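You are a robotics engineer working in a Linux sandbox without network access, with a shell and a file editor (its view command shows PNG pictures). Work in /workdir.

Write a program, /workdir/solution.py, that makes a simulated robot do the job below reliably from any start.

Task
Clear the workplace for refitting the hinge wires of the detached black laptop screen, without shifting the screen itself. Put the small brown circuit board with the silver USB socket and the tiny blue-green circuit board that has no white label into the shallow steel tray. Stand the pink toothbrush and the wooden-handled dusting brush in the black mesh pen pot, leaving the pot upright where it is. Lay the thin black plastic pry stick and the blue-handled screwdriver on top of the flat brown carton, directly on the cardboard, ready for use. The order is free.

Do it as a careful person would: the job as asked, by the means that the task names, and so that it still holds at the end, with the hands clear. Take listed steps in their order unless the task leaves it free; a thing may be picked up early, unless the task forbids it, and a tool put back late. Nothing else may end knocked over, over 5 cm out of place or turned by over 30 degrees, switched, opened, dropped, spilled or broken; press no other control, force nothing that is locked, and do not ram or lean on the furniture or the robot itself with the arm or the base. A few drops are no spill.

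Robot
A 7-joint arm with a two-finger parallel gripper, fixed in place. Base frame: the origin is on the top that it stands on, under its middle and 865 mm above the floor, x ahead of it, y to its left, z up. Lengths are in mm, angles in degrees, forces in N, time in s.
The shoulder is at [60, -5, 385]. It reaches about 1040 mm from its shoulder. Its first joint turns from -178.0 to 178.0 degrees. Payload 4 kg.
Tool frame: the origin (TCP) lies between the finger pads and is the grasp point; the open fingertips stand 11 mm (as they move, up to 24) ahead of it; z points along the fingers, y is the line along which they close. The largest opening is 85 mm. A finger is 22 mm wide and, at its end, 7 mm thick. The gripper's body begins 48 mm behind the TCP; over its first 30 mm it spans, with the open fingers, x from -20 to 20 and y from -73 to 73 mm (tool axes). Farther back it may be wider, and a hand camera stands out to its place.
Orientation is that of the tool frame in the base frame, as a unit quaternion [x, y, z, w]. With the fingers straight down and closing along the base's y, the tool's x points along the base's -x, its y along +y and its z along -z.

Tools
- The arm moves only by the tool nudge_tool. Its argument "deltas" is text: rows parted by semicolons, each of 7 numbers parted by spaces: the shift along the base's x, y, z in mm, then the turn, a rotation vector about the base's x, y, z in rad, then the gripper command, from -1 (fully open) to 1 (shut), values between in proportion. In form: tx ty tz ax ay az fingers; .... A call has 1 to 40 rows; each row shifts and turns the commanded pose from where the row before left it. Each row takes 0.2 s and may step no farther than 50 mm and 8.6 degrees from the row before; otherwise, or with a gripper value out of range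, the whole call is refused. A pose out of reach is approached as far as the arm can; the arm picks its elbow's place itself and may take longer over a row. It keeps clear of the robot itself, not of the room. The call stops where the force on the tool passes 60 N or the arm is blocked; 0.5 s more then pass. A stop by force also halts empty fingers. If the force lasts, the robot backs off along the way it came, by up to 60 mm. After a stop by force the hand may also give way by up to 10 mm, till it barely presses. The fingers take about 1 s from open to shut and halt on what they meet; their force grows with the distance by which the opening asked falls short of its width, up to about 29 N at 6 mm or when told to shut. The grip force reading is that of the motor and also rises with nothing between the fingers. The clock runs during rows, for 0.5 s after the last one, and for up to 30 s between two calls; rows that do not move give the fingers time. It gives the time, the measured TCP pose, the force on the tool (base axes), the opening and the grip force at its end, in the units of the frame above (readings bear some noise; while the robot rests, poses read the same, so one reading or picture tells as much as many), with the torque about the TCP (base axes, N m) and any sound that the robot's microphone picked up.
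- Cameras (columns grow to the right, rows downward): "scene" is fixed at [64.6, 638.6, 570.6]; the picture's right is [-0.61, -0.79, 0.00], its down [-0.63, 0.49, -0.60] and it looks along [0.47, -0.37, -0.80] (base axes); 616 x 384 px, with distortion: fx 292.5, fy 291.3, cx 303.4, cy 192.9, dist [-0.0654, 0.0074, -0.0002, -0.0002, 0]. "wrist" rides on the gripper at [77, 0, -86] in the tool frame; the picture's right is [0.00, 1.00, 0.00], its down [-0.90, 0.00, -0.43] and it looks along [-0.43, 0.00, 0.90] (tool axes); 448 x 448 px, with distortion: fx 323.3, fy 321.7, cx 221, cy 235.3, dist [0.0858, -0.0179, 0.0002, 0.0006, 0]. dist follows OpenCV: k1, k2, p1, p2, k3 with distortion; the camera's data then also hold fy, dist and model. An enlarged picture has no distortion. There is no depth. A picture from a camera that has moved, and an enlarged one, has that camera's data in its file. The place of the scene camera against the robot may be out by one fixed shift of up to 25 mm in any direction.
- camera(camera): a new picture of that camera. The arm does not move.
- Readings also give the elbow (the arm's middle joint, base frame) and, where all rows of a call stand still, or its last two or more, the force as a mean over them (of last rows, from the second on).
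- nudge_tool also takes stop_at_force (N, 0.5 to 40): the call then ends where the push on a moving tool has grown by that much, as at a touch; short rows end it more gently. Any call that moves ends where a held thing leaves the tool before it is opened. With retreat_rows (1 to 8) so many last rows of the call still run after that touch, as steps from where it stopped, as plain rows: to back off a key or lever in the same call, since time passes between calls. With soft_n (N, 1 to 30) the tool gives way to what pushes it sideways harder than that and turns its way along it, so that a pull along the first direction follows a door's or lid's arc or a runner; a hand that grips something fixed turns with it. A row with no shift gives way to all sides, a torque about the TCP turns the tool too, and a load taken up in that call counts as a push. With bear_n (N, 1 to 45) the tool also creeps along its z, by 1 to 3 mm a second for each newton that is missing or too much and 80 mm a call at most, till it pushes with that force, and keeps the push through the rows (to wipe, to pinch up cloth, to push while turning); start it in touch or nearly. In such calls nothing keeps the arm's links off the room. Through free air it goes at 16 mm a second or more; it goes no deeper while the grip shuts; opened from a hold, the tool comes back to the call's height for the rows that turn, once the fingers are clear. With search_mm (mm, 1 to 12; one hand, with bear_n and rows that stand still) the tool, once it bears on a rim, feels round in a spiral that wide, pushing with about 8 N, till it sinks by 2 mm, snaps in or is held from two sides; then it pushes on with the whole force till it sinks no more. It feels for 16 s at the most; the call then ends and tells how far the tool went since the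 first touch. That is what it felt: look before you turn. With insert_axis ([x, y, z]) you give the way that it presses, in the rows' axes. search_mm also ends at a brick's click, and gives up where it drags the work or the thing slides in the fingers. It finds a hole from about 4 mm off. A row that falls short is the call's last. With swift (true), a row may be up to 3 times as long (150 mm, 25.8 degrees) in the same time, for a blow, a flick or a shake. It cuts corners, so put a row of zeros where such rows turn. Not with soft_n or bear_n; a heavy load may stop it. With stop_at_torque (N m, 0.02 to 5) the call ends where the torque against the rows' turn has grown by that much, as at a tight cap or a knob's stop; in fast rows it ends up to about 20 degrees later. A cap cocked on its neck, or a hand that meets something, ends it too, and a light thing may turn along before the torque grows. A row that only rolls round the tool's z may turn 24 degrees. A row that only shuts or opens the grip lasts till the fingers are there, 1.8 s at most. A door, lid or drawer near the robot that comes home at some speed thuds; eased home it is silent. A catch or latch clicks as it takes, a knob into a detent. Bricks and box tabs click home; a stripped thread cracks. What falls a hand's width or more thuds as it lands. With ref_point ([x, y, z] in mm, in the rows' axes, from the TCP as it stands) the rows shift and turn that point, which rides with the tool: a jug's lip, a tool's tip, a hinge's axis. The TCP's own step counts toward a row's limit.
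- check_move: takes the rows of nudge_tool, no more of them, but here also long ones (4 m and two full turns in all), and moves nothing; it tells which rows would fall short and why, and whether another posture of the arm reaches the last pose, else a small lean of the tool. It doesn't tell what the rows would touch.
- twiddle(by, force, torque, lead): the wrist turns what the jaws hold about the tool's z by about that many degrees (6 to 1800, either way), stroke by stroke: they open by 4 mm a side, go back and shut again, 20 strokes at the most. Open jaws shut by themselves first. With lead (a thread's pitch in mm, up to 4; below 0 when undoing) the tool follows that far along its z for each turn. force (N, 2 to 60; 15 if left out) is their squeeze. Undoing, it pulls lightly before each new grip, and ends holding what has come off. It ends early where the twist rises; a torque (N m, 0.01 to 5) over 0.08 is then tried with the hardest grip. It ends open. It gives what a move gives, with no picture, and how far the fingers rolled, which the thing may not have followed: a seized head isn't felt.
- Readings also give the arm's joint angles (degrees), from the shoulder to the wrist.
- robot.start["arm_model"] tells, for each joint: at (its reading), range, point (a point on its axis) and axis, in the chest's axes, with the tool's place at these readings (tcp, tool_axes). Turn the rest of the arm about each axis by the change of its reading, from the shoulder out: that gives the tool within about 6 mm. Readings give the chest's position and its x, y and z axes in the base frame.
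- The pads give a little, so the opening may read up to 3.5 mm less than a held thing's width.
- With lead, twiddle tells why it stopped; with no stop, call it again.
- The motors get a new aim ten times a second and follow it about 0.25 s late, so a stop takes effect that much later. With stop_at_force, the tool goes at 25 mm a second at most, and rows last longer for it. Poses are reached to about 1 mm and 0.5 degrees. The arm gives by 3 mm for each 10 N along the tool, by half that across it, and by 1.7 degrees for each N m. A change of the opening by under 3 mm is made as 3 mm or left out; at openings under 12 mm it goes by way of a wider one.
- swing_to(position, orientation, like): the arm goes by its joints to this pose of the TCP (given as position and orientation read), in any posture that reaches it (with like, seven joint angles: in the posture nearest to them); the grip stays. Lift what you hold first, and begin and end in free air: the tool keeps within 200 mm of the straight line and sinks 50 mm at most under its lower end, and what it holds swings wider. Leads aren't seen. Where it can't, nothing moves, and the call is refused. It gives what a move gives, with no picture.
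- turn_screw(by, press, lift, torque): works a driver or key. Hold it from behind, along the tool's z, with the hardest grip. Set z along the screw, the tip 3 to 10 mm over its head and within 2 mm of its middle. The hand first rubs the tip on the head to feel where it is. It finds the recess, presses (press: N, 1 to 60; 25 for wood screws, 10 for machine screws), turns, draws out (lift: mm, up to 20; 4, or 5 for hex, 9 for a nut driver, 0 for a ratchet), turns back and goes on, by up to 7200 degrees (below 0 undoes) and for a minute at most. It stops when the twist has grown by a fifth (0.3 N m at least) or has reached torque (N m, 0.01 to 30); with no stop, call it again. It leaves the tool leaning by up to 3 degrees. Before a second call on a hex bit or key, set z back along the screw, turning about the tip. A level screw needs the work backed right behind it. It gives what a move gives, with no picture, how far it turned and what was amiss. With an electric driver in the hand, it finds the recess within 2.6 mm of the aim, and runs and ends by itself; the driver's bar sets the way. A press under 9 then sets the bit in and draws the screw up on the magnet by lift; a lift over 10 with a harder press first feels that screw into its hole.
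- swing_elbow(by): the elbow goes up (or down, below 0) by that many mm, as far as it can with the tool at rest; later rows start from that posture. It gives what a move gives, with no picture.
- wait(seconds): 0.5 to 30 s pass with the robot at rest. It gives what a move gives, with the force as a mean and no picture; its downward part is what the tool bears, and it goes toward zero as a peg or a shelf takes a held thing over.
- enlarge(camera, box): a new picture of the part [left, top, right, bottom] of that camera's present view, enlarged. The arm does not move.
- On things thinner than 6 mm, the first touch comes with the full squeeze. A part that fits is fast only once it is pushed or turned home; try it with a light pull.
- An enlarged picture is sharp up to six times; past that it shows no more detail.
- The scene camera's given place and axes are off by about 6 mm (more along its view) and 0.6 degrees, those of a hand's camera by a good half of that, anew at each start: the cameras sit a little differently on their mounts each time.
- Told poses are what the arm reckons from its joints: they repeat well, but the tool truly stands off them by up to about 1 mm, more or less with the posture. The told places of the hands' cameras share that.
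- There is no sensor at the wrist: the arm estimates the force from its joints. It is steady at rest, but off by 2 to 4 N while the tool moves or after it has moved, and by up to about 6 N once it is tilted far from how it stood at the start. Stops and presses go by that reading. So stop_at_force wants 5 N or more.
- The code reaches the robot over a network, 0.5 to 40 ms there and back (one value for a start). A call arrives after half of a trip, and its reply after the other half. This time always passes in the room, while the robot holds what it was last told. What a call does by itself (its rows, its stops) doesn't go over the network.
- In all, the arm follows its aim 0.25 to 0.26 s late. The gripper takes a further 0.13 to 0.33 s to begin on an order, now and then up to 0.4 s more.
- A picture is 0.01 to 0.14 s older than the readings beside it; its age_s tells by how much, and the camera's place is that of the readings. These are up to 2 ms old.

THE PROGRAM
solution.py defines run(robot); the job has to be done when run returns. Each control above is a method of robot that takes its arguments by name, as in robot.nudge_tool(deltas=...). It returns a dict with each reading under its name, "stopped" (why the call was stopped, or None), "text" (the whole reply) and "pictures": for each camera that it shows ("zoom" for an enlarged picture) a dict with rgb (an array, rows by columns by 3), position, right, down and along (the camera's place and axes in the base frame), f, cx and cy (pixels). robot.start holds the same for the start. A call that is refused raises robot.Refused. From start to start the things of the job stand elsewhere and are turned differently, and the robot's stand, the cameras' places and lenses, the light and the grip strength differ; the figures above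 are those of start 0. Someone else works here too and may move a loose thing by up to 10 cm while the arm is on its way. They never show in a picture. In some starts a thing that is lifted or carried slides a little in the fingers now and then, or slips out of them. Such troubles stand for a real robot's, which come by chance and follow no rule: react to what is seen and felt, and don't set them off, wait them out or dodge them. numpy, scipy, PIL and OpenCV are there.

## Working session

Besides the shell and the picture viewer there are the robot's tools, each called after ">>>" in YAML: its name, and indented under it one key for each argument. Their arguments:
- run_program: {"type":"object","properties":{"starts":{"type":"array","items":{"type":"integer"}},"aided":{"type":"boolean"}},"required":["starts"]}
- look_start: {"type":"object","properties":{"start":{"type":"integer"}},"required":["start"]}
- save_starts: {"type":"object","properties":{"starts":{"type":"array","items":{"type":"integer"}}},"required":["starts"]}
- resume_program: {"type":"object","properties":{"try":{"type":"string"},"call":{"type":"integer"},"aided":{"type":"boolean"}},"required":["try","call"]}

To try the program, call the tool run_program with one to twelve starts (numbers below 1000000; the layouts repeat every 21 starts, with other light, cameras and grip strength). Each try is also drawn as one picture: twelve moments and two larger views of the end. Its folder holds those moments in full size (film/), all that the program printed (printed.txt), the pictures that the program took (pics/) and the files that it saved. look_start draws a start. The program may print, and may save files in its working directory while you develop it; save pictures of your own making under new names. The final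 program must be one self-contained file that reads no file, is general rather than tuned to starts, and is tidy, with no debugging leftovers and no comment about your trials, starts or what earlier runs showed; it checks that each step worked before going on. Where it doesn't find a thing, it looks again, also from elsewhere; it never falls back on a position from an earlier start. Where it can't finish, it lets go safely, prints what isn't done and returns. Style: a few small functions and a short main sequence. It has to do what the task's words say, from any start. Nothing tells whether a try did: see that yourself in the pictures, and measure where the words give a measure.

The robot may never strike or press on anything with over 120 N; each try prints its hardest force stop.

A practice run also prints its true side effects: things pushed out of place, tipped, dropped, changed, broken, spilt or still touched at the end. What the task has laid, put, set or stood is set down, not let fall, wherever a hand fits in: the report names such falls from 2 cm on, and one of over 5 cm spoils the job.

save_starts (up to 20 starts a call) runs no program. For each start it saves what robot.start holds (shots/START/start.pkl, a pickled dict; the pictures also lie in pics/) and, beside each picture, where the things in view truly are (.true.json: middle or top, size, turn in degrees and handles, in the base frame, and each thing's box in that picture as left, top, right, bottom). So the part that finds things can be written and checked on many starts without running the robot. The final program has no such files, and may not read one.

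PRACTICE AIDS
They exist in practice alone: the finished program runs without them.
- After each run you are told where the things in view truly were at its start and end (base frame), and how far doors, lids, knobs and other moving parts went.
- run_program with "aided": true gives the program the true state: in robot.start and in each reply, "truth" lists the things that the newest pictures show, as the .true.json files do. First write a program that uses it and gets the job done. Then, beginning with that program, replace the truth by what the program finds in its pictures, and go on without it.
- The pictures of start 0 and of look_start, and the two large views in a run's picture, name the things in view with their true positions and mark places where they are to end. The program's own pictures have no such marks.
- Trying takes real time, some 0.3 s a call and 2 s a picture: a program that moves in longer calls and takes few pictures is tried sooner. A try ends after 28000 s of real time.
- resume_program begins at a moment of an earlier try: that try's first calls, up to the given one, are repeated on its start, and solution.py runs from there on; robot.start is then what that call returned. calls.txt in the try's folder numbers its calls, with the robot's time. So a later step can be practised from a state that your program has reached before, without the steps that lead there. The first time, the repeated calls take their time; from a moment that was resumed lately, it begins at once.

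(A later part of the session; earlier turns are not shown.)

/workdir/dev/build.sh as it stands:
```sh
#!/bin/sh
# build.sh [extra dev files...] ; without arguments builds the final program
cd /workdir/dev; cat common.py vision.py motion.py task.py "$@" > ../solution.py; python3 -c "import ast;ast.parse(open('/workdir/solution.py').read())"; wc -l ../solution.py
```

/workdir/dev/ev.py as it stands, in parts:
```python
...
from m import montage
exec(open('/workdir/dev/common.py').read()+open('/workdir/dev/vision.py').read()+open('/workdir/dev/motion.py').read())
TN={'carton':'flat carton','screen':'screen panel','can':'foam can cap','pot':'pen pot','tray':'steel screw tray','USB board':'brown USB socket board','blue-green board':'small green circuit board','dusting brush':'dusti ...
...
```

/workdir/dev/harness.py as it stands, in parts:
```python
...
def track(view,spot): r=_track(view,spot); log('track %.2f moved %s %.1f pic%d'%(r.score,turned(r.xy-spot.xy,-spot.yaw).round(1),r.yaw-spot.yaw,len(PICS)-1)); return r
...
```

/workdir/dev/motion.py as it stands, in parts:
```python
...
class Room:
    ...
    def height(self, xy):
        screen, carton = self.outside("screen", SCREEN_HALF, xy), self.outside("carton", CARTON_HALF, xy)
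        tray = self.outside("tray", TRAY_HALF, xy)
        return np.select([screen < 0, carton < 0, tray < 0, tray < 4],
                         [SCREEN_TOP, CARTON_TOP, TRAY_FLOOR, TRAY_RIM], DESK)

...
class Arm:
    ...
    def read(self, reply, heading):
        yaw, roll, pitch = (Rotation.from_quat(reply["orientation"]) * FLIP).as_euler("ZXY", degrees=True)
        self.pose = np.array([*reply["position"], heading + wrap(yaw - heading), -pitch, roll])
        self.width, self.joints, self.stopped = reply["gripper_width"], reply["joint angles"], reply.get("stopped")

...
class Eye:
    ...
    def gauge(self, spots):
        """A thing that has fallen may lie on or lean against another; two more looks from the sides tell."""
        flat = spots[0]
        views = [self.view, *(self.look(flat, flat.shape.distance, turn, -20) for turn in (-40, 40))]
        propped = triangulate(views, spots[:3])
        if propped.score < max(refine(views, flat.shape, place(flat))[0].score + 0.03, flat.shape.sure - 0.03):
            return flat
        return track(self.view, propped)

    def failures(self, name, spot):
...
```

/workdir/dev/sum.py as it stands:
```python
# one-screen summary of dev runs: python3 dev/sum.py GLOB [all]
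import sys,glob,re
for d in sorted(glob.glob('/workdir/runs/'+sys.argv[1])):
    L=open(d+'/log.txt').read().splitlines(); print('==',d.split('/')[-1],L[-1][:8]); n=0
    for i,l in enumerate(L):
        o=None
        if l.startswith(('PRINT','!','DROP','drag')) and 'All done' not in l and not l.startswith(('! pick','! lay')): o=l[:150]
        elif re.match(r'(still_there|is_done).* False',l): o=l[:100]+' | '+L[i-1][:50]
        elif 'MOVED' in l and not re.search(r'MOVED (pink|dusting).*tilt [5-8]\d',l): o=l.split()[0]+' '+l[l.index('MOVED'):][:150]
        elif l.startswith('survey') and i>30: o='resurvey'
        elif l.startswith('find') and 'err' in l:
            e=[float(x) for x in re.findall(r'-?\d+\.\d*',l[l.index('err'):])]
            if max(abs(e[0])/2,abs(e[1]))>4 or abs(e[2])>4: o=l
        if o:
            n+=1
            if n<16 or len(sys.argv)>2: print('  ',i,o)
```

```bash
cd /workdir; grep -v '^track\|^search\|^    ' runs/042_start10/log.txt | cut -c1-200 | tail -n +12; grep MOVED runs/042_start10/log.txt | cut -c1-20,75-260
```

```text
tri 0.85 vs 0.84 z -125 slope -1 pic26
gauge  pry stick flat 0.72 -> 0.72 z -125 slope 0 err [-2.4  0. ] -0.0 true z -122.0 tilt 176
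survey  
tri 0.85 vs 0.84 z -126 slope -1 pic40
gauge  pry stick flat 0.77 -> 0.77 z -125 slope 0 err [-2.6 -1.3] -0.7 true z -122.0 tilt 176
tri 0.56 vs 0.54 z -130 slope -16 pic43
gauge  pry stick flat 0.62 -> 0.62 z -125 slope 0 err [316.4   1.9] 79.5 true z -122.0 tilt 176
tri 0.47 vs 0.39 z -108 slope 25 pic46
gauge  pry stick flat 0.48 -> 0.48 z -125 slope 0 err [  9.5 240.7] 72.0 true z -122.0 tilt 176
tri 0.65 vs 0.64 z -100 slope 32 pic49
gauge  pry stick flat 0.64 -> 0.64 z -125 slope 0 err [181.8 162.5] -103.7 true z -122.0 tilt 176
survey  
tri 0.84 vs 0.83 z -125 slope -1 pic64
gauge  pry stick flat 0.76 -> 0.76 z -125 slope 0 err [-2.1 -0.8] -0.9 true z -122.0 tilt 176
tri 0.87 vs 0.87 z -126 slope -0 pic67
gauge  pry stick flat 0.80 -> 0.80 z -125 slope 0 err [-1.8 -0.5] -0.1 true z -122.0 tilt 176
find pry stick 0.80 err [-1.8 -0.5] -0.1
feel True 8.8 above end
drag pry stick gap 28 shift [-22, 39] moved [1, 2]
tri 0.85 vs 0.83 z -127 slope 0 pic70
gauge  pry stick flat 0.78 -> 0.78 z -125 slope 0 err [-1.8 -0.6] -179.9 true z -122.0 tilt 97
find pry stick 0.78 err [-1.8 -0.6] -179.9
feel True 9.9 above end
drag pry stick gap 29 shift [39, 22] moved [31, 18]
tri 0.86 vs 0.74 z -130 slope -2 pic73
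gauge  pry stick flat 0.80 -> 0.83 z -130 slope -2 err [-0.6 -0.8] 180.0 true z -122.0 tilt 97
find pry stick 0.83 err [-0.6 -0.8] 180.0
! plan_grip pry stick Trouble('there is no room for the fingers beside the pry stick')
! pick pry stick Trouble('there is no room for the fingers beside the pry stick')
PRINT pry stick: there is no room for the fingers beside the pry stick
free_hand  
tri 0.86 vs 0.86 z -128 slope -4 pic77
gauge  pry stick flat 0.85 -> 0.85 z -130 slope -2 err [-0.4 -0.7] 180.0 true z -122.0 tilt 97
find pry stick 0.85 err [-0.4 -0.7] 180.0
! plan_grip pry stick Trouble('there is no room for the fingers beside the pry stick')
! pick pry stick Trouble('there is no room for the fingers beside the pry stick')
PRINT pry stick: there is no room for the fingers beside the pry stick
free_hand  
tri 0.85 vs 0.85 z -129 slope -3 pic81
gauge  pry stick flat 0.84 -> 0.84 z -130 slope -2 err [-0.1 -0.7] 179.7 true z -122.0 tilt 97
find pry stick 0.84 err [-0.1 -0.7] 179.7
! plan_grip pry stick Trouble('there is no room for the fingers beside the pry stick')
! pick pry stick Trouble('there is no room for the fingers beside the pry stick')
PRINT pry stick: there is no room for the fingers beside the pry stick
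free_hand  
tri 0.85 vs 0.85 z -128 slope -3 pic84
gauge  pry stick flat 0.85 -> 0.85 z -130 slope -2 err [-0.3 -0.5] 180.0 true z -122.0 tilt 97
survey  
tri 0.86 vs 0.77 z -129 slope -2 pic98
gauge  pry stick flat 0.82 -> 0.82 z -129 slope -2 err [-0.7 -0.8] 179.9 true z -122.0 tilt 97
tri 0.57 vs 0.45 z -140 slope -13 pic101
gauge  pry stick flat 0.62 -> 0.62 z -125 slope 0 err [284.5  -4.7] -100.8 true z -122.0 tilt 97
tri 0.62 vs 0.63 z -121 slope 4 pic104
gauge  pry stick flat 0.65 -> 0.65 z -125 slope 0 err [217.4 -65.9] 165.7 true z -122.0 tilt 97
tri 0.86 vs 0.76 z -129 slope -4 pic107
gauge  pry stick flat 0.70 -> 0.72 z -129 slope -4 err [-0.4 -1.2] -179.4 true z -122.0 tilt 97
survey  
tri 0.87 vs 0.77 z -130 slope -3 pic121
gauge  pry stick flat 0.78 -> 0.86 z -130 slope -3 err [-0.9 -0.3] 179.8 true z -122.0 tilt 97
find pry stick 0.86 err [-0.9 -0.3] 179.8
is_done pry stick False
tri 0.85 vs 0.85 z -131 slope -2 pic125
gauge  pry stick flat 0.84 -> 0.84 z -130 slope -3 err [-0.6 -0.5] 179.8 true z -122.0 tilt 97
survey  
tri 0.85 vs 0.73 z -129 slope -3 pic139
gauge  pry stick flat 0.76 -> 0.83 z -129 slope -3 err [-0.6 -0.8] -180.0 true z -122.0 tilt 97
tri 0.56 vs 0.42 z -135 slope 14 pic142
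gauge  pry stick flat 0.47 -> 0.47 z -125 slope 0 err [-17.6 108.9] 71.9 true z -122.0 tilt 97
tri 0.66 vs 0.31 z -135 slope -7 pic145
gauge  pry stick flat 0.53 -> 0.53 z -125 slope 0 err [-144.7  -96.9] -103.2 true z -122.0 tilt 97
tri 0.66 vs 0.62 z -75 slope 36 pic148
gauge  pry stick flat 0.62 -> 0.62 z -125 slope 0 err [149.9 151.5] -103.6 true z -122.0 tilt 97
survey  
tri 0.84 vs 0.75 z -129 slope -3 pic162
gauge  pry stick flat 0.79 -> 0.83 z -129 slope -3 err [-0.9 -0.3] 179.8 true z -122.0 tilt 97
tri 0.59 vs 0.57 z -139 slope -12 pic165
gauge  pry stick flat 0.64 -> 0.64 z -125 slope 0 err [285.   -8.2] 79.5 true z -122.0 tilt 97
tri 0.86 vs 0.78 z -128 slope -3 pic168
gauge  pry stick flat 0.72 -> 0.73 z -128 slope -3 err [-0.5 -0.6] -179.9 true z -122.0 tilt 97
tri 0.61 vs 0.60 z -130 slope -5 pic171
gauge  pry stick flat 0.66 -> 0.66 z -125 slope 0 err [217.7 -65.9] 165.7 true z -122.0 tilt 97
tri 0.86 vs 0.86 z -129 slope -3 pic174
gauge  pry stick flat 0.86 -> 0.86 z -130 slope -3 err [-0.1 -0.5] 179.8 true z -122.0 tilt 97
find pry stick 0.86 err [-0.1 -0.5] 179.8
plan_grip pry stick (-36.0, 0.0, 180.0, 20.0, 0.0, 6.0, 9.0, 24.0, -16.0)
still_there pry stick True err [ 1.4 -0.6] -178.0
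still_there pry stick True err [1.  2.2] 179.1
feel True 11.9 above end
pick pry stick 
feel True 7.6 above end
lay  
tri 0.86 vs 0.85 z -72 slope -0 pic179
gauge  pry stick flat 0.85 -> 0.85 z -70 slope 0 err [-0.4  0.4] -0.5 true z -67.0 tilt 97
find pry stick 0.85 err [-0.4  0.4] -0.5
is_done pry stick True
see_to pry stick 
cpu 110.596735054
    501.7 [366, 605,4, -60]   MOVED plastic pry stick [356.0, 596.0, -122.0]->[329.0, 584.0, -122.0] yaw 13.0->14.0 tilt 176
    661.6 [306, 618,19]   MOVED small star screwdriver [317.0, 677.0, -119.0]->[317.0, 691.0, -119.0] yaw 88.0->87.0 tilt 0
    688.9 [364, 602,8]   MOVED plastic pry stick [328.0, 585.0, -122.0]->[357.0, 602.0, -122.0] yaw 14.0->14.0 tilt 84 MOVED straight tweezers [425.0, 652.0, -124.0]->[432.0, 653.0, -124.0] yaw 86.0->93.0 t
```

```bash
cd /workdir; python3 - <<'E'
p='dev/motion.py'; s=open(p).read()
old="""        return track(self.view, propped)
"""
new="""        ground = float(self.room.height(propped.xy))
        return track(self.view, propped._replace(z=ground, slope=0) if 0 < ground - propped.z < 12 else propped)
"""
assert old in s; open(p,'w').write(s.replace(old,new))
E
dev/build.sh harness.py
```

```text
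1152 ../solution.py
```

>>> run_program:
  starts: [100,101,102,103,104,105,106,107,108,109,110]
  aided: false

```text
start 100: the program ran to its end; ended at 330 s after 213 calls; force stops 0; side effects: none; picture: runs/043_start100/film.png
truly, at the start (base frame, mm): brown USB socket board middle [665.0, -112.0, -61.0], turned 106.0 degrees; screw tray top [544.0, 375.0, -121.0], turned -49.0 degrees; small green circuit board middle [612.0, 34.0, -69.0], turned -3.0 degrees; steel screw tray middle [544.0, 375.0, -118.0], turned -49.0 degrees; pink toothbrush middle [497.0, -40.0, -63.0], turned 44.0 degrees; pen pot middle [749.0, 377.0, -75.0], turned -45.0 degrees; dusting brush middle [487.0, -117.0, -64.0], turned 37.0 degrees; plastic pry stick middle [710.0, 174.0, -123.0], turned 46.0 degrees; flat carton middle [571.0, -78.0, -98.0], turned -45.0 degrees; small cross screwdriver middle [474.0, 241.0, -119.0], turned -142.0 degrees; foam can cap middle [377.0, 13.0, 157.0], turned 39.0 degrees; foam cleaner can middle [377.0, 13.0, 40.0], turned 39.0 degrees; wireless card middle [622.0, 382.0, -124.0], turned -39.0 degrees; steel bracket middle [436.0, 73.0, -69.0], turned 20.0 degrees; spare memory module middle [665.0, 354.0, -124.0], turned -45.0 degrees; small star screwdriver middle [668.0, 219.0, -119.0], turned 43.0 degrees
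truly, at the end (base frame, mm): brown USB socket board middle [532.0, 395.0, -118.0], turned 131.0 degrees; screw tray top [545.0, 375.0, -121.0], turned -49.0 degrees; small green circuit board middle [558.0, 358.0, -119.0], turned 40.0 degrees; steel screw tray middle [545.0, 375.0, -118.0], turned -49.0 degrees; pink toothbrush middle [753.0, 405.0, -35.0], turned 33.0 degrees; pen pot middle [749.0, 377.0, -75.0], turned -45.0 degrees; dusting brush middle [769.0, 387.0, -36.0], turned 31.0 degrees; plastic pry stick middle [600.0, 47.0, -68.0], turned -45.0 degrees; flat carton middle [571.0, -78.0, -98.0], turned -45.0 degrees; small cross screwdriver middle [498.0, -6.0, -65.0], turned -135.0 degrees; foam can cap middle [377.0, 13.0, 157.0], turned 39.0 degrees; wireless card middle [622.0, 382.0, -124.0], turned -39.0 degrees
truly, parts that move: curved tweezers leg turns from 0 (shut) to 3 (open) degrees: -0 at the start, -0 to -0 on the way, -0 at the end; far hinge inner screw turns from 0 (shut) to 720 (open) degrees: 0 at the start, 0 to 0 on the way, 0 at the end; far hinge outer screw turns from 0 (shut) to 720 (open) degrees: 0 at the start, 0 to 0 on the way, 0 at the end; straight tweezers leg turns from 0 (shut) to 3 (open) degrees: -0 at the start, -0 to -0 on the way, -0 at the end
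[330] All done.

start 101: the program ran to its end; ended at 331 s after 213 calls; force stops 0; side effects: none; picture: runs/043_start101/film.png
truly, at the start (base frame, mm): brown USB socket board middle [704.0, -188.0, -61.0], turned 92.0 degrees; screw tray top [617.0, 284.0, -121.0], turned -63.0 degrees; small green circuit board middle [518.0, 145.0, -69.0], turned -58.0 degrees; steel screw tray middle [617.0, 284.0, -118.0], turned -63.0 degrees; pink toothbrush middle [497.0, -40.0, -63.0], turned 44.0 degrees; pen pot middle [749.0, 377.0, -75.0], turned -45.0 degrees; dusting brush middle [487.0, -117.0, -64.0], turned 37.0 degrees; plastic pry stick middle [710.0, 174.0, -123.0], turned 46.0 degrees; flat carton middle [571.0, -78.0, -98.0], turned -45.0 degrees; small cross screwdriver middle [684.0, 196.0, -119.0], turned 49.0 degrees; foam can cap middle [377.0, 13.0, 157.0], turned 39.0 degrees; foam cleaner can middle [377.0, 13.0, 40.0], turned 39.0 degrees; curved tweezers leg middle [592.0, -31.0, -66.0], turned to -0.0 degrees (shut 0.0, open 3.0); curved tweezers middle [593.0, -32.0, -69.0], turned -75.0 degrees; rubber bumper middle [463.0, 0.0, -69.0], turned -58.0 degrees; steel bracket middle [436.0, 73.0, -69.0], turned 20.0 degrees
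truly, at the end (base frame, mm): brown USB socket board middle [630.0, 267.0, -118.0], turned -153.0 degrees; screw tray top [617.0, 284.0, -121.0], turned -63.0 degrees; small green circuit board middle [606.0, 304.0, -119.0], turned -153.0 degrees; steel screw tray middle [617.0, 284.0, -118.0], turned -63.0 degrees; pink toothbrush middle [752.0, 406.0, -35.0], turned 26.0 degrees; pen pot middle [749.0, 378.0, -75.0], turned -45.0 degrees; dusting brush middle [768.0, 389.0, -36.0], turned 29.0 degrees; plastic pry stick middle [611.0, 37.0, -68.0], turned -45.0 degrees; flat carton middle [571.0, -78.0, -98.0], turned -45.0 degrees; small cross screwdriver middle [527.0, -14.0, -65.0], turned -75.0 degrees; foam can cap middle [377.0, 13.0, 157.0], turned 39.0 degrees; foam cleaner can middle [377.0, 13.0, 40.0], turned 39.0 degrees; small star screwdriver middle [668.0, 219.0, -119.0], turned 43.0 degrees; steel bracket middle [436.0, 73.0, -69.0], turned 20.0 degrees; spare memory module middle [665.0, 354.0, -124.0], turned -45.0 degrees; spare solid state drive middle [707.0, 325.0, -124.0], turned -42.0 degrees
truly, parts that move: curved tweezers leg turns from 0 (shut) to 3 (open) degrees: -0 at the start, -0 to -0 on the way, -0 at the end; straight tweezers leg turns from 0 (shut) to 3 (open) degrees: -0 at the start, -0 to -0 on the way, -0 at the end; far hinge arm turns from 0 (shut) to 120 (open) degrees: 0 at the start, 0 to 0 on the way, 0 at the end; far hinge inner screw turns from 0 (shut) to 720 (open) degrees: 0 at the start, 0 to 0 on the way, 0 at the end; far hinge outer screw turns from 0 (shut) to 720 (open) degrees: 0 at the start, 0 to 0 on the way, 0 at the end
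[331] All done.

start 102: the program ran to its end; ended at 318 s after 211 calls; force stops 0; side effects: none; picture: runs/043_start102/film.png
truly, at the start (base frame, mm): brown USB socket board middle [773.0, -158.0, -61.0], turned 149.0 degrees; screw tray top [546.0, 363.0, -121.0], turned 72.0 degrees; small green circuit board middle [569.0, 93.0, -69.0], turned 72.0 degrees; steel screw tray middle [546.0, 363.0, -118.0], turned 72.0 degrees; pink toothbrush middle [532.0, -5.0, -63.0], turned 44.0 degrees; pen pot middle [785.0, 413.0, -75.0], turned -45.0 degrees; dusting brush middle [522.0, -81.0, -64.0], turned 37.0 degrees; plastic pry stick middle [745.0, 210.0, -123.0], turned 46.0 degrees; flat carton middle [606.0, -42.0, -98.0], turned -45.0 degrees; small cross screwdriver middle [720.0, 231.0, -119.0], turned 49.0 degrees; foam can cap middle [412.0, 49.0, 157.0], turned 39.0 degrees; foam cleaner can middle [412.0, 49.0, 40.0], turned 39.0 degrees; screen panel middle [677.0, -174.0, -66.0], turned -45.0 degrees; detached screen housing middle [677.0, -175.0, -66.0], turned -45.0 degrees; near hinge arm middle [656.0, -332.0, -61.0], turned to 0.0 degrees (shut 0.0, open 120.0); short curled black aerial wire middle [700.0, -290.0, -62.0]
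truly, at the end (base frame, mm): brown USB socket board middle [542.0, 342.0, -118.0], turned -108.0 degrees; screw tray top [547.0, 364.0, -121.0], turned 72.0 degrees; small green circuit board middle [551.0, 381.0, -119.0], turned 162.0 degrees; steel screw tray middle [547.0, 364.0, -118.0], turned 72.0 degrees; pink toothbrush middle [788.0, 441.0, -35.0], turned 31.0 degrees; pen pot middle [785.0, 413.0, -75.0], turned -45.0 degrees; dusting brush middle [804.0, 425.0, -36.0], turned 32.0 degrees; plastic pry stick middle [552.0, 80.0, -68.0], turned 15.0 degrees; flat carton middle [606.0, -42.0, -98.0], turned -45.0 degrees; small cross screwdriver middle [536.0, -39.0, -65.0], turned -45.0 degrees; foam can cap middle [412.0, 49.0, 157.0], turned 39.0 degrees; foam cleaner can middle [412.0, 49.0, 40.0], turned 39.0 degrees; steel bracket middle [471.0, 108.0, -69.0], turned 20.0 degrees
truly, parts that move: near hinge arm turns from 0 (shut) to 120 (open) degrees: 0 at the start, 0 to 0 on the way, 0 at the end; curved tweezers leg turns from 0 (shut) to 3 (open) degrees: -0 at the start, -0 to -0 on the way, -0 at the end; far hinge arm turns from 0 (shut) to 120 (open) degrees: 0 at the start, 0 to 0 on the way, 0 at the end; far hinge inner screw turns from 0 (shut) to 720 (open) degrees: 0 at the start, 0 to 0 on the way, 0 at the end; far hinge outer screw turns from 0 (shut) to 720 (open) degrees: 0 at the start, 0 to 0 on the way, 0 at the end; straight tweezers leg turns from 0 (shut) to 3 (open) degrees: -0 at the start, -0 to -0 on the way, -0 at the end
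[318] All done.

start 103: the program ran to its end; ended at 350 s after 223 calls; force stops 0; side effects: none; picture: runs/043_start103/film.png
truly, at the start (base frame, mm): brown USB socket board middle [612.0, -299.0, -61.0], turned 8.0 degrees; screw tray top [493.0, 313.0, -121.0], turned 89.0 degrees; small green circuit board middle [508.0, 88.0, -69.0], turned -176.0 degrees; steel screw tray middle [493.0, 313.0, -118.0], turned 89.0 degrees; pink toothbrush middle [497.0, -40.0, -63.0], turned 44.0 degrees; pen pot middle [749.0, 378.0, -75.0], turned -45.0 degrees; dusting brush middle [487.0, -116.0, -64.0], turned 37.0 degrees; plastic pry stick middle [710.0, 174.0, -123.0], turned 46.0 degrees; flat carton middle [571.0, -78.0, -98.0], turned -45.0 degrees; small cross screwdriver middle [658.0, 164.0, -119.0], turned 47.0 degrees; foam can cap middle [377.0, 13.0, 157.0], turned 39.0 degrees; foam cleaner can middle [377.0, 13.0, 40.0], turned 39.0 degrees; steel bracket middle [436.0, 73.0, -69.0], turned 20.0 degrees; rubber bumper middle [463.0, 0.0, -69.0], turned -58.0 degrees; curved tweezers middle [593.0, -31.0, -69.0], turned -75.0 degrees; curved tweezers leg middle [592.0, -31.0, -66.0], turned to -0.0 degrees (shut 0.0, open 3.0)
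truly, at the end (base frame, mm): brown USB socket board middle [497.0, 332.0, -118.0], turned 29.0 degrees; screw tray top [494.0, 313.0, -121.0], turned 89.0 degrees; small green circuit board middle [492.0, 291.0, -119.0], turned 179.0 degrees; steel screw tray middle [494.0, 313.0, -118.0], turned 89.0 degrees; pink toothbrush middle [754.0, 406.0, -36.0], turned 31.0 degrees; pen pot middle [749.0, 378.0, -75.0], turned -45.0 degrees; dusting brush middle [769.0, 387.0, -36.0], turned 32.0 degrees; plastic pry stick middle [612.0, 37.0, -68.0], turned -45.0 degrees; flat carton middle [571.0, -78.0, -98.0], turned -45.0 degrees; small cross screwdriver middle [537.0, -5.0, -65.0], turned -75.0 degrees; foam cleaner can middle [377.0, 14.0, 40.0], turned 39.0 degrees; steel bracket middle [436.0, 73.0, -69.0], turned 20.0 degrees
truly, parts that move: curved tweezers leg turns from 0 (shut) to 3 (open) degrees: -0 at the start, -0 to -0 on the way, -0 at the end; far hinge arm turns from 0 (shut) to 120 (open) degrees: 0 at the start, 0 to 0 on the way, 0 at the end; near hinge inner screw turns from 0 (shut) to 720 (open) degrees: 0 at the start, 0 to 0 on the way, 0 at the end; near hinge outer screw turns from 0 (shut) to 720 (open) degrees: 0 at the start, 0 to 0 on the way, 0 at the end; near hinge arm turns from 0 (shut) to 120 (open) degrees: 0 at the start, 0 to 0 on the way, 0 at the end; straight tweezers leg turns from 0 (shut) to 3 (open) degrees: -0 at the start, -0 to -0 on the way, -0 at the end
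[350] All done.

start 104: the program ran to its end; ended at 555 s after 350 calls; force stops 0; side effects: none; picture: runs/043_start104/film.png
truly, at the start (base frame, mm): brown USB socket board middle [646.0, -177.0, -61.0], turned -137.0 degrees; screw tray top [500.0, 285.0, -121.0], turned -109.0 degrees; small green circuit board middle [475.0, 47.0, -69.0], turned 75.0 degrees; steel screw tray middle [500.0, 285.0, -118.0], turned -109.0 degrees; pink toothbrush middle [403.0, -95.0, -63.0], turned -135.0 degrees; pen pot middle [714.0, 342.0, -75.0], turned -45.0 degrees; dusting brush middle [451.0, -152.0, -64.0], turned 37.0 degrees; plastic pry stick middle [674.0, 139.0, -123.0], turned 46.0 degrees; flat carton middle [535.0, -113.0, -98.0], turned -45.0 degrees; small cross screwdriver middle [649.0, 160.0, -119.0], turned 49.0 degrees; foam can cap middle [341.0, -22.0, 157.0], turned 39.0 degrees; foam cleaner can middle [341.0, -22.0, 40.0], turned 39.0 degrees; curved tweezers leg middle [557.0, -66.0, -66.0], turned to -0.0 degrees (shut 0.0, open 3.0); curved tweezers middle [558.0, -67.0, -69.0], turned -75.0 degrees; rubber bumper middle [428.0, -35.0, -69.0], turned -58.0 degrees; steel bracket middle [400.0, 37.0, -69.0], turned 20.0 degrees
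truly, at the end (base frame, mm): brown USB socket board middle [495.0, 265.0, -118.0], turned -108.0 degrees; screw tray top [500.0, 285.0, -121.0], turned -109.0 degrees; small green circuit board middle [504.0, 303.0, -119.0], turned 161.0 degrees; steel screw tray middle [500.0, 285.0, -118.0], turned -109.0 degrees; pink toothbrush middle [718.0, 370.0, -35.0], turned 28.0 degrees; pen pot middle [714.0, 342.0, -75.0], turned -45.0 degrees; dusting brush middle [733.0, 353.0, -36.0], turned 28.0 degrees; plastic pry stick middle [485.0, 12.0, -68.0], turned 15.0 degrees; flat carton middle [535.0, -113.0, -98.0], turned -45.0 degrees; small cross screwdriver middle [466.0, -109.0, -65.0], turned -45.0 degrees; foam can cap middle [341.0, -22.0, 157.0], turned 39.0 degrees; foam cleaner can middle [341.0, -22.0, 40.0], turned 39.0 degrees; steel bracket middle [400.0, 37.0, -69.0], turned 20.0 degrees
truly, parts that move: curved tweezers leg turns from 0 (shut) to 3 (open) degrees: -0 at the start, -0 to -0 on the way, -0 at the end; straight tweezers leg turns from 0 (shut) to 3 (open) degrees: -0 at the start, -0 to -0 on the way, -0 at the end; far hinge inner screw turns from 0 (shut) to 720 (open) degrees: 0 at the start, 0 to 0 on the way, 0 at the end; far hinge outer screw turns from 0 (shut) to 720 (open) degrees: 0 at the start, 0 to 0 on the way, 0 at the end; far hinge arm turns from 0 (shut) to 120 (open) degrees: 0 at the start, 0 to 0 on the way, 0 at the end; near hinge arm turns from 0 (shut) to 120 (open) degrees: 0 at the start, 0 to 0 on the way, 0 at the end
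[282] pry stick: the pry stick slipped out
[389] pry stick: the fingers missed the pry stick
[420] pry stick: something is under the fingers beside the pry stick
[555] All done.

start 105: the program ran to its end; ended at 445 s after 275 calls; force stops 0; side effects: none; picture: runs/043_start105/film.png
truly, at the start (base frame, mm): brown USB socket board middle [655.0, 418.0, -61.0], turned 3.0 degrees; screw tray top [223.0, 615.0, -121.0], turned -50.0 degrees; small green circuit board middle [366.0, 432.0, -69.0], turned 176.0 degrees; steel screw tray middle [223.0, 615.0, -118.0], turned -50.0 degrees; pink toothbrush middle [430.0, 323.0, -63.0], turned 89.0 degrees; pen pot middle [313.0, 797.0, -75.0], turned 0.0 degrees; dusting brush middle [477.0, 262.0, -64.0], turned 82.0 degrees; plastic pry stick middle [429.0, 625.0, -123.0], turned 91.0 degrees; flat carton middle [508.0, 348.0, -98.0], turned 0.0 degrees; small cross screwdriver middle [396.0, 622.0, -119.0], turned 94.0 degrees; foam can cap middle [307.0, 276.0, 157.0], turned 84.0 degrees; foam cleaner can middle [307.0, 276.0, 40.0], turned 84.0 degrees; rubber bumper middle [378.0, 328.0, -69.0], turned -13.0 degrees; steel bracket middle [307.0, 360.0, -69.0], turned 65.0 degrees; screen panel middle [652.0, 305.0, -66.0], turned 0.0 degrees; detached screen housing middle [652.0, 305.0, -66.0], turned 0.0 degrees
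truly, at the end (base frame, mm): brown USB socket board middle [214.0, 633.0, -118.0], turned 69.0 degrees; screw tray top [223.0, 615.0, -121.0], turned -51.0 degrees; small green circuit board middle [234.0, 597.0, -119.0], turned 38.0 degrees; steel screw tray middle [223.0, 615.0, -118.0], turned -51.0 degrees; pink toothbrush middle [296.0, 819.0, -36.0], turned 72.0 degrees; pen pot middle [313.0, 797.0, -75.0], turned 0.0 degrees; dusting brush middle [319.0, 818.0, -36.0], turned 73.0 degrees; plastic pry stick middle [438.0, 457.0, -68.0], turned 0.0 degrees; flat carton middle [509.0, 349.0, -98.0], turned 0.0 degrees; small cross screwdriver middle [431.0, 371.0, -65.0], turned -30.0 degrees; foam can cap middle [307.0, 276.0, 157.0], turned 84.0 degrees; foam cleaner can middle [307.0, 276.0, 40.0], turned 84.0 degrees; wireless card middle [220.0, 710.0, -124.0], turned 6.0 degrees; spare memory module middle [270.0, 720.0, -124.0], turned 0.0 degrees; small star screwdriver middle [367.0, 627.0, -119.0], turned 88.0 degrees
truly, parts that move: curved tweezers leg turns from 0 (shut) to 3 (open) degrees: -0 at the start, -0 to -0 on the way, -0 at the end; straight tweezers leg turns from 0 (shut) to 3 (open) degrees: -0 at the start, -0 to -0 on the way, -0 at the end; far hinge arm turns from 0 (shut) to 120 (open) degrees: 0 at the start, 0 to 0 on the way, 0 at the end; far hinge inner screw turns from 0 (shut) to 720 (open) degrees: 0 at the start, 0 to 0 on the way, 0 at the end; far hinge outer screw turns from 0 (shut) to 720 (open) degrees: 0 at the start, 0 to 0 on the way, 0 at the end
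[144] blue-green board: the blue-green board slipped out
[322] pry stick: the pry stick slipped out
[445] All done.

start 106: the program ran to its end; ended at 350 s after 212 calls; force stops 0; side effects: none; picture: runs/043_start106/film.png
truly, at the start (base frame, mm): brown USB socket board middle [648.0, 368.0, -61.0], turned -126.0 degrees; screw tray top [235.0, 594.0, -121.0], turned 153.0 degrees; small green circuit board middle [473.0, 469.0, -69.0], turned 25.0 degrees; steel screw tray middle [235.0, 594.0, -118.0], turned 153.0 degrees; pink toothbrush middle [430.0, 323.0, -63.0], turned 89.0 degrees; pen pot middle [313.0, 797.0, -75.0], turned 0.0 degrees; dusting brush middle [477.0, 262.0, -64.0], turned 82.0 degrees; plastic pry stick middle [439.0, 599.0, -123.0], turned 95.0 degrees; flat carton middle [508.0, 348.0, -98.0], turned 0.0 degrees; small cross screwdriver middle [396.0, 622.0, -119.0], turned 94.0 degrees; foam can cap middle [307.0, 276.0, 157.0], turned 84.0 degrees; foam cleaner can middle [307.0, 276.0, 40.0], turned 84.0 degrees; near hinge arm middle [748.0, 179.0, -61.0], turned to 0.0 degrees (shut 0.0, open 120.0); short curled black aerial wire middle [750.0, 240.0, -62.0]; screen panel middle [652.0, 305.0, -66.0], turned 0.0 degrees; detached screen housing middle [652.0, 305.0, -66.0], turned 0.0 degrees
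truly, at the end (base frame, mm): brown USB socket board middle [255.0, 586.0, -118.0], turned -117.0 degrees; screw tray top [235.0, 594.0, -121.0], turned 153.0 degrees; small green circuit board middle [211.0, 604.0, -119.0], turned -117.0 degrees; steel screw tray middle [235.0, 594.0, -118.0], turned 153.0 degrees; pink toothbrush middle [296.0, 819.0, -35.0], turned 72.0 degrees; pen pot middle [313.0, 797.0, -75.0], turned 0.0 degrees; dusting brush middle [319.0, 818.0, -36.0], turned 73.0 degrees; plastic pry stick middle [453.0, 458.0, -68.0], turned 0.0 degrees; flat carton middle [509.0, 349.0, -98.0], turned 0.0 degrees; small cross screwdriver middle [432.0, 373.0, -65.0], turned -30.0 degrees; foam can cap middle [307.0, 276.0, 157.0], turned 84.0 degrees; foam cleaner can middle [307.0, 276.0, 40.0], turned 84.0 degrees; steel bracket middle [307.0, 360.0, -69.0], turned 65.0 degrees; small star screwdriver middle [367.0, 627.0, -119.0], turned 88.0 degrees
truly, parts that move: near hinge arm turns from 0 (shut) to 120 (open) degrees: 0 at the start, 0 to 0 on the way, 0 at the end; curved tweezers leg turns from 0 (shut) to 3 (open) degrees: -0 at the start, -0 to -0 on the way, -0 at the end; far hinge inner screw turns from 0 (shut) to 720 (open) degrees: 0 at the start, 0 to 0 on the way, 0 at the end; far hinge outer screw turns from 0 (shut) to 720 (open) degrees: 0 at the start, 0 to 0 on the way, 0 at the end; far hinge arm turns from 0 (shut) to 120 (open) degrees: 0 at the start, 0 to 0 on the way, 0 at the end; straight tweezers leg turns from 0 (shut) to 3 (open) degrees: -0 at the start, -0 to -0 on the way, -0 at the end
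[350] All done.

start 107: the program ran to its end; ended at 414 s after 276 calls; force stops 0; side effects: none; picture: runs/043_start107/film.png
truly, at the start (base frame, mm): brown USB socket board middle [802.0, -173.0, -61.0], turned -32.0 degrees; screw tray top [708.0, 302.0, -121.0], turned -178.0 degrees; small green circuit board middle [695.0, 126.0, -69.0], turned -174.0 degrees; steel screw tray middle [708.0, 302.0, -118.0], turned -178.0 degrees; pink toothbrush middle [603.0, -5.0, -63.0], turned 44.0 degrees; pen pot middle [855.0, 413.0, -75.0], turned -45.0 degrees; dusting brush middle [593.0, -81.0, -64.0], turned 37.0 degrees; plastic pry stick middle [797.0, 191.0, -123.0], turned -126.0 degrees; flat carton middle [677.0, -42.0, -98.0], turned -45.0 degrees; small cross screwdriver middle [638.0, 380.0, -119.0], turned 58.0 degrees; foam can cap middle [483.0, 49.0, 157.0], turned 39.0 degrees
truly, at the end (base frame, mm): brown USB socket board middle [731.0, 306.0, -118.0], turned 2.0 degrees; screw tray top [708.0, 303.0, -121.0], turned -178.0 degrees; small green circuit board middle [685.0, 297.0, -120.0], turned 1.0 degrees; steel screw tray middle [708.0, 303.0, -118.0], turned -178.0 degrees; pink toothbrush middle [858.0, 441.0, -37.0], turned 28.0 degrees; pen pot middle [855.0, 413.0, -75.0], turned -45.0 degrees; dusting brush middle [875.0, 424.0, -36.0], turned 29.0 degrees; plastic pry stick middle [708.0, 79.0, -68.0], turned 135.0 degrees; flat carton middle [677.0, -42.0, -98.0], turned -45.0 degrees; small cross screwdriver middle [641.0, 30.0, -65.0], turned -75.0 degrees; foam can cap middle [483.0, 49.0, 157.0], turned 39.0 degrees; foam cleaner can middle [483.0, 49.0, 40.0], turned 39.0 degrees; small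 star screwdriver middle [777.0, 258.0, -119.0], turned 41.0 degrees; spare memory module middle [771.0, 389.0, -124.0], turned -45.0 degrees; steel bracket middle [542.0, 108.0, -69.0], turned 20.0 degrees; wireless card middle [728.0, 417.0, -124.0], turned -39.0 degrees
truly, parts that move: curved tweezers leg turns from 0 (shut) to 3 (open) degrees: -0 at the start, -0 to -0 on the way, -0 at the end; straight tweezers leg turns from 0 (shut) to 3 (open) degrees: -0 at the start, -0 to -0 on the way, -0 at the end; near hinge arm turns from 0 (shut) to 120 (open) degrees: 0 at the start, 0 to 0 on the way, 0 at the end; far hinge inner screw turns from 0 (shut) to 720 (open) degrees: 0 at the start, 0 to 0 on the way, 0 at the end; far hinge outer screw turns from 0 (shut) to 720 (open) degrees: 0 at the start, 0 to 0 on the way, 0 at the end
[127] blue-green board: the blue-green board slipped out
[152] blue-green board: something is under the fingers beside the blue-green board
[414] All done.

start 108: the program ran to its end; ended at 339 s after 211 calls; force stops 0; side effects: none; picture: runs/043_start108/film.png
truly, at the start (base frame, mm): brown USB socket board middle [660.0, -325.0, -61.0], turned -67.0 degrees; screw tray top [488.0, 249.0, -121.0], turned -80.0 degrees; small green circuit board middle [512.0, -7.0, -69.0], turned 170.0 degrees; steel screw tray middle [488.0, 249.0, -118.0], turned -80.0 degrees; pink toothbrush middle [532.0, -76.0, -63.0], turned 44.0 degrees; pen pot middle [785.0, 342.0, -75.0], turned -45.0 degrees; dusting brush middle [522.0, -152.0, -64.0], turned 37.0 degrees; plastic pry stick middle [745.0, 139.0, -123.0], turned 46.0 degrees; flat carton middle [606.0, -113.0, -98.0], turned -45.0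 degrees; small cross screwdriver middle [617.0, 193.0, -119.0], turned 78.0 degrees; foam can cap middle [412.0, -22.0, 157.0], turned 39.0 degrees; foam cleaner can middle [412.0, -22.0, 40.0], turned 39.0 degrees; steel bracket middle [471.0, 38.0, -69.0], turned 20.0 degrees; rubber bumper middle [499.0, -35.0, -69.0], turned -58.0 degrees; curved tweezers middle [629.0, -67.0, -69.0], turned -75.0 degrees; curved tweezers leg middle [628.0, -66.0, -66.0], turned to -0.0 degrees (shut 0.0, open 3.0)
truly, at the end (base frame, mm): brown USB socket board middle [488.0, 272.0, -118.0], turned 9.0 degrees; screw tray top [488.0, 249.0, -121.0], turned -81.0 degrees; small green circuit board middle [490.0, 229.0, -119.0], turned 9.0 degrees; steel screw tray middle [488.0, 249.0, -118.0], turned -81.0 degrees; pink toothbrush middle [792.0, 369.0, -36.0], turned 24.0 degrees; pen pot middle [785.0, 342.0, -75.0], turned -45.0 degrees; dusting brush middle [806.0, 350.0, -36.0], turned 25.0 degrees; plastic pry stick middle [647.0, 2.0, -68.0], turned -45.0 degrees; flat carton middle [606.0, -113.0, -98.0], turned -45.0 degrees; small cross screwdriver middle [570.0, -40.0, -65.0], turned -75.0 degrees; foam can cap middle [412.0, -22.0, 157.0], turned 39.0 degrees; foam cleaner can middle [412.0, -22.0, 40.0], turned 39.0 degrees; steel bracket middle [471.0, 38.0, -69.0], turned 20.0 degrees
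truly, parts that move: curved tweezers leg turns from 0 (shut) to 3 (open) degrees: -0 at the start, -0 to -0 on the way, -0 at the end; far hinge arm turns from 0 (shut) to 120 (open) degrees: 0 at the start, 0 to 0 on the way, 0 at the end; near hinge inner screw turns from 0 (shut) to 720 (open) degrees: 0 at the start, 0 to 0 on the way, 0 at the end; near hinge outer screw turns from 0 (shut) to 720 (open) degrees: 0 at the start, 0 to 0 on the way, 0 at the end; near hinge arm turns from 0 (shut) to 120 (open) degrees: 0 at the start, 0 to 0 on the way, 0 at the end; straight tweezers leg turns from 0 (shut) to 3 (open) degrees: -0 at the start, -0 to -0 on the way, -0 at the end
[339] All done.

start 109: the program ran to its end; ended at 324 s after 212 calls; force stops 0; side effects: none; picture: runs/043_start109/film.png
truly, at the start (base frame, mm): brown USB socket board middle [631.0, -260.0, -61.0], turned -95.0 degrees; screw tray top [619.0, 222.0, -121.0], turned -157.0 degrees; small green circuit board middle [561.0, 19.0, -69.0], turned -122.0 degrees; steel screw tray middle [619.0, 222.0, -118.0], turned -157.0 degrees; pink toothbrush middle [532.0, -76.0, -63.0], turned 44.0 degrees; pen pot middle [785.0, 342.0, -75.0], turned -45.0 degrees; dusting brush middle [522.0, -152.0, -64.0], turned 37.0 degrees; plastic pry stick middle [745.0, 139.0, -123.0], turned 46.0 degrees; flat carton middle [606.0, -113.0, -98.0], turned -45.0 degrees; small cross screwdriver middle [720.0, 161.0, -119.0], turned 49.0 degrees; foam can cap middle [412.0, -22.0, 157.0], turned 39.0 degrees; foam cleaner can middle [412.0, -22.0, 40.0], turned 39.0 degrees; rubber bumper middle [499.0, -35.0, -69.0], turned -58.0 degrees; curved tweezers leg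 middle [628.0, -66.0, -66.0], turned to -0.0 degrees (shut 0.0, open 3.0); curved tweezers middle [629.0, -67.0, -69.0], turned -75.0 degrees; screen panel middle [677.0, -245.0, -66.0], turned -45.0 degrees
truly, at the end (base frame, mm): brown USB socket board middle [639.0, 234.0, -118.0], turned 23.0 degrees; screw tray top [621.0, 223.0, -121.0], turned -157.0 degrees; small green circuit board middle [598.0, 213.0, -119.0], turned -67.0 degrees; steel screw tray middle [621.0, 223.0, -118.0], turned -157.0 degrees; pink toothbrush middle [791.0, 370.0, -35.0], turned 28.0 degrees; pen pot middle [785.0, 342.0, -75.0], turned -45.0 degrees; dusting brush middle [805.0, 351.0, -36.0], turned 27.0 degrees; plastic pry stick middle [646.0, 3.0, -68.0], turned -45.0 degrees; flat carton middle [606.0, -113.0, -98.0], turned -45.0 degrees; small cross screwdriver middle [571.0, -40.0, -65.0], turned -75.0 degrees; foam can cap middle [412.0, -22.0, 157.0], turned 39.0 degrees; foam cleaner can middle [412.0, -22.0, 40.0], turned 39.0 degrees; small star screwdriver middle [703.0, 184.0, -119.0], turned 43.0 degrees; steel bracket middle [471.0, 38.0, -69.0], turned 20.0 degrees; spare memory module middle [700.0, 318.0, -124.0], turned -45.0 degrees; wireless card middle [657.0, 347.0, -124.0], turned -39.0 degrees
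truly, parts that move: curved tweezers leg turns from 0 (shut) to 3 (open) degrees: -0 at the start, -0 to -0 on the way, -0 at the end; straight tweezers leg turns from 0 (shut) to 3 (open) degrees: -0 at the start, -0 to -0 on the way, -0 at the end; near hinge arm turns from 0 (shut) to 120 (open) degrees: 0 at the start, 0 to 0 on the way, 0 at the end; near hinge inner screw turns from 0 (shut) to 720 (open) degrees: 0 at the start, 0 to 0 on the way, 0 at the end; near hinge outer screw turns from 0 (shut) to 720 (open) degrees: 0 at the start, 0 to 0 on the way, 0 at the end
[324] All done.

start 110: the program ran to its end; ended at 386 s after 245 calls; force stops 0; side effects: none; picture: runs/043_start110/film.png
truly, at the start (base frame, mm): brown USB socket board middle [670.0, -115.0, -61.0], turned 122.0 degrees; screw tray top [538.0, 371.0, -121.0], turned -108.0 degrees; small green circuit board middle [736.0, 95.0, -69.0], turned -53.0 degrees; steel screw tray middle [538.0, 371.0, -118.0], turned -108.0 degrees; pink toothbrush middle [567.0, 31.0, -63.0], turned 44.0 degrees; pen pot middle [820.0, 448.0, -75.0], turned -45.0 degrees; dusting brush middle [557.0, -46.0, -64.0], turned 37.0 degrees; plastic pry stick middle [752.0, 246.0, -123.0], turned 52.0 degrees; flat carton middle [641.0, -7.0, -98.0], turned -45.0 degrees; small cross screwdriver middle [661.0, 331.0, -119.0], turned 85.0 degrees; foam can cap middle [447.0, 84.0, 157.0], turned 39.0 degrees; near hinge arm middle [691.0, -297.0, -61.0], turned to 0.0 degrees (shut 0.0, open 120.0); short curled black aerial wire middle [735.0, -254.0, -62.0]; screen panel middle [712.0, -139.0, -66.0], turned -45.0 degrees; detached screen housing middle [712.0, -139.0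, -66.0], turned -45.0 degrees; foam cleaner can middle [447.0, 84.0, 40.0], turned 39.0 degrees
truly, at the end (base frame, mm): brown USB socket board middle [534.0, 352.0, -118.0], turned -108.0 degrees; screw tray top [539.0, 373.0, -121.0], turned -108.0 degrees; small green circuit board middle [542.0, 390.0, -119.0], turned -19.0 degrees; steel screw tray middle [539.0, 373.0, -118.0], turned -108.0 degrees; pink toothbrush middle [823.0, 476.0, -35.0], turned 32.0 degrees; pen pot middle [820.0, 449.0, -75.0], turned -45.0 degrees; dusting brush middle [839.0, 460.0, -36.0], turned 33.0 degrees; plastic pry stick middle [591.0, 116.0, -68.0], turned 15.0 degrees; flat carton middle [641.0, -7.0, -98.0], turned -45.0 degrees; small cross screwdriver middle [574.0, -3.0, -65.0], turned -45.0 degrees; foam can cap middle [447.0, 84.0, 157.0], turned 39.0 degrees; foam cleaner can middle [447.0, 84.0, 40.0], turned 39.0 degrees; steel bracket middle [507.0, 144.0, -69.0], turned 20.0 degrees
truly, parts that move: near hinge arm turns from 0 (shut) to 120 (open) degrees: 0 at the start, 0 to 0 on the way, 0 at the end; curved tweezers leg turns from 0 (shut) to 3 (open) degrees: -0 at the start, -0 to -0 on the way, -0 at the end; straight tweezers leg turns from 0 (shut) to 3 (open) degrees: -0 at the start, -0 to -0 on the way, -0 at the end
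[106] USB board: the USB board slipped out
[386] All done.
```

View /workdir/runs/043_start104/film.png

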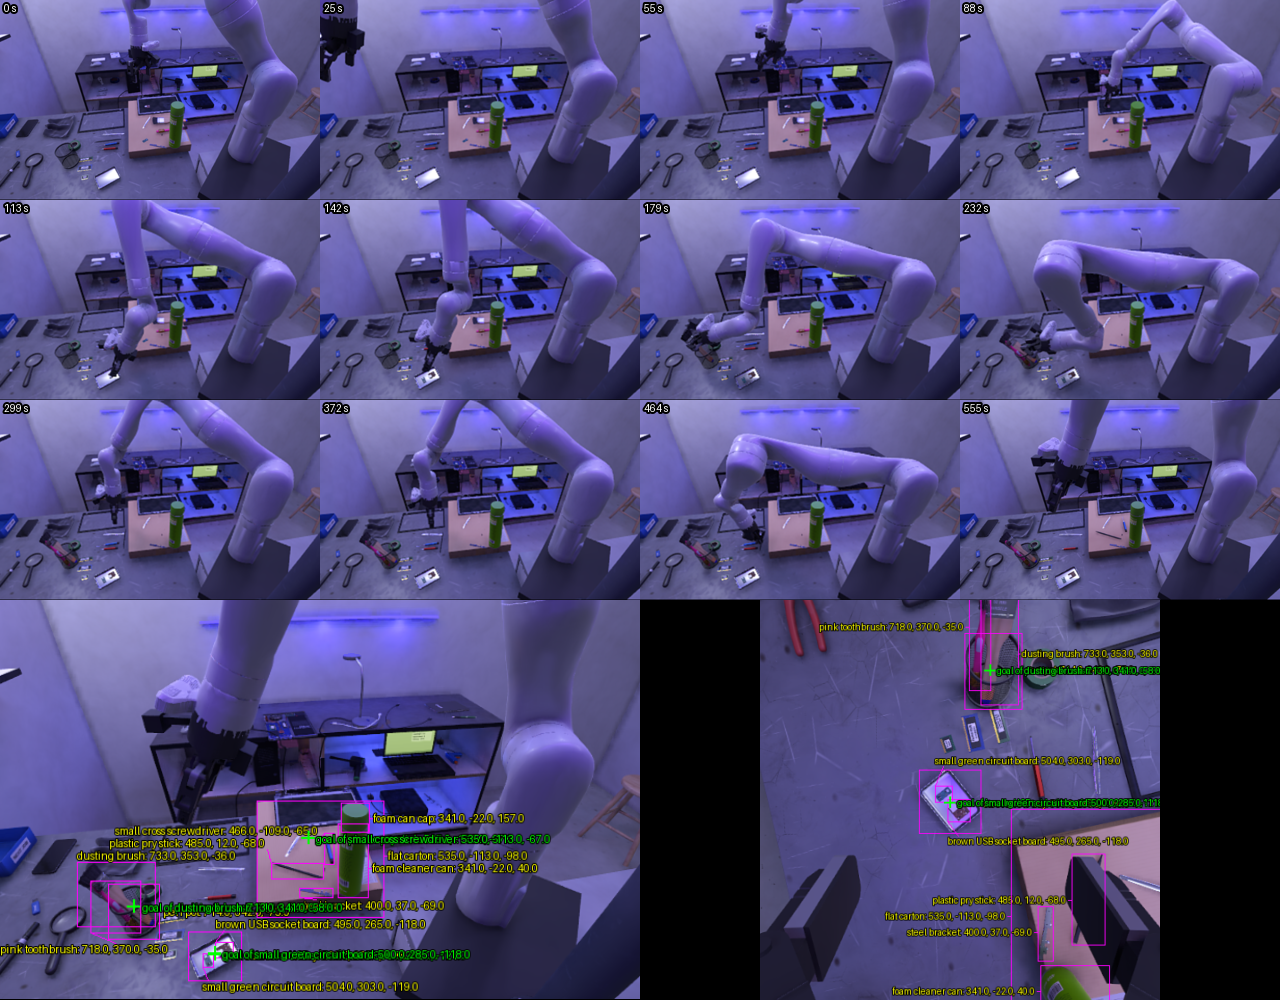

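```bash
cd /workdir; mkdir -p dev/bak043; cp dev/common.py dev/vision.py dev/motion.py dev/task.py dev/bak043/; python3 dev/sum.py '043_*' | cut -c1-170; awk '/slipped out/{f=1} f' runs/043_start104/log.txt | grep -v '^track\|^search\|^    ' | cut -c1-150 | head -70
```

```text
== 043_start100 cpu 52.2
== 043_start101 cpu 50.4
== 043_start102 cpu 52.6
== 043_start103 cpu 52.2
   219 still_there pry stick False  | track 0.23 moved [28.6  8.2] -5.7 pic43
== 043_start104 cpu 74.8
   219 still_there pry stick False  | track 0.52 moved [ 22.2 -13.3] 3.0 pic43
   245 PRINT pry stick: the pry stick slipped out
   266 drag pry stick gap 24 shift [-12, 43] moved 
   289 resurvey
   315 PRINT pry stick: the fingers missed the pry stick
   344 PRINT pry stick: something is under the fingers beside the pry stick
   357 is_done pry stick False | find pry stick 0.90 
== 043_start105 cpu 75.5
   107 PRINT blue-green board: the blue-green board slipped out
   270 PRINT pry stick: the pry stick slipped out
== 043_start106 cpu 64.2
== 043_start107 cpu 54.2
   107 PRINT blue-green board: the blue-green board slipped out
   139 PRINT blue-green board: something is under the fingers beside the blue-green board
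   163 drag blue-green board gap 45 shift [43, -12] moved 
== 043_start108 cpu 51.0
== 043_start109 cpu 52.1
== 043_start110 cpu 58.3
   69 PRINT USB board: the USB board slipped out
! lay  Slipped('the pry stick slipped out')
PRINT pry stick: the pry stick slipped out
free_hand  
tri 0.84 vs 0.82 z -125 slope -1 pic50
gauge  pry stick flat 0.88 -> 0.88 z -125 slope 0 
find pry stick 0.88 
feel True 9.6 above end
drag pry stick gap 24 shift [-12, 43] moved 
tri 0.91 vs 0.90 z -126 slope -2 pic53
gauge  pry stick flat 0.71 -> 0.71 z -125 slope 0 
survey  
tri 0.91 vs 0.90 z -126 slope -1 pic67
gauge  pry stick flat 0.91 -> 0.91 z -125 slope 0 
find pry stick 0.91 
plan_grip pry stick (18.0, 0.0, 0.0, 20.0, 0.0, 6.0, 4.5, 6.0, -16.0)
still_there pry stick True 
still_there pry stick True 
feel True 8.1 above end
! pick pry stick Trouble('the fingers missed the pry stick')
PRINT pry stick: the fingers missed the pry stick
free_hand  
tri 0.90 vs 0.89 z -125 slope -1 pic73
gauge  pry stick flat 0.88 -> 0.88 z -125 slope 0 
find pry stick 0.88 
plan_grip pry stick (0.0, 0.0, 0.0, 14.0, 0.0, 6.0, 0.0, 6.0, -16.0)
still_there pry stick True 
still_there pry stick True 
feel True 14.9 above end
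feel True 14.8 above end
! pick pry stick Trouble('something is under the fingers beside the pry stick')
PRINT pry stick: something is under the fingers beside the pry stick
free_hand  
tri 0.90 vs 0.90 z -125 slope -2 pic78
gauge  pry stick flat 0.90 -> 0.90 z -125 slope 0 
find pry stick 0.90 
is_done pry stick False
tri 0.91 vs 0.91 z -124 slope -1 pic82
gauge  pry stick flat 0.89 -> 0.89 z -125 slope 0 
find pry stick 0.89 
plan_grip pry stick (-18.0, 0.0, 0.0, 14.0, 0.0, 6.0, 4.5, 6.0, -16.0)
still_there pry stick True 
still_there pry stick True 
feel True 8.7 above end
pick pry stick 
feel True 6.7 above end
lay  
tri 0.95 vs 0.95 z -71 slope -1 pic87
gauge  pry stick flat 0.95 -> 0.95 z -70 slope 0 
find pry stick 0.95 
is_done pry stick True
see_to pry stick 
find screwdriver 0.92 
plan_grip screwdriver (-32.0, 0.0, 0.0, 25.0, 0.0, 10.5, 3.5, 6.0, 0.0)
still_there screwdriver True 
still_there screwdriver True 
feel True 9.1 above end
pick screwdriver 
feel True 15.4 above end
feel True 11.0 above end
lay  
find screwdriver 0.88 
is_done screwdriver True
see_to screwdriver 
find screwdriver 0.89 
is_done screwdriver True
tri 0.95 vs 0.95 z -71 slope -1 pic96
gauge  pry stick flat 0.95 -> 0.95 z -70 slope 0 
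find pry stick 0.95 
is_done pry stick True
still_there pot True 
```

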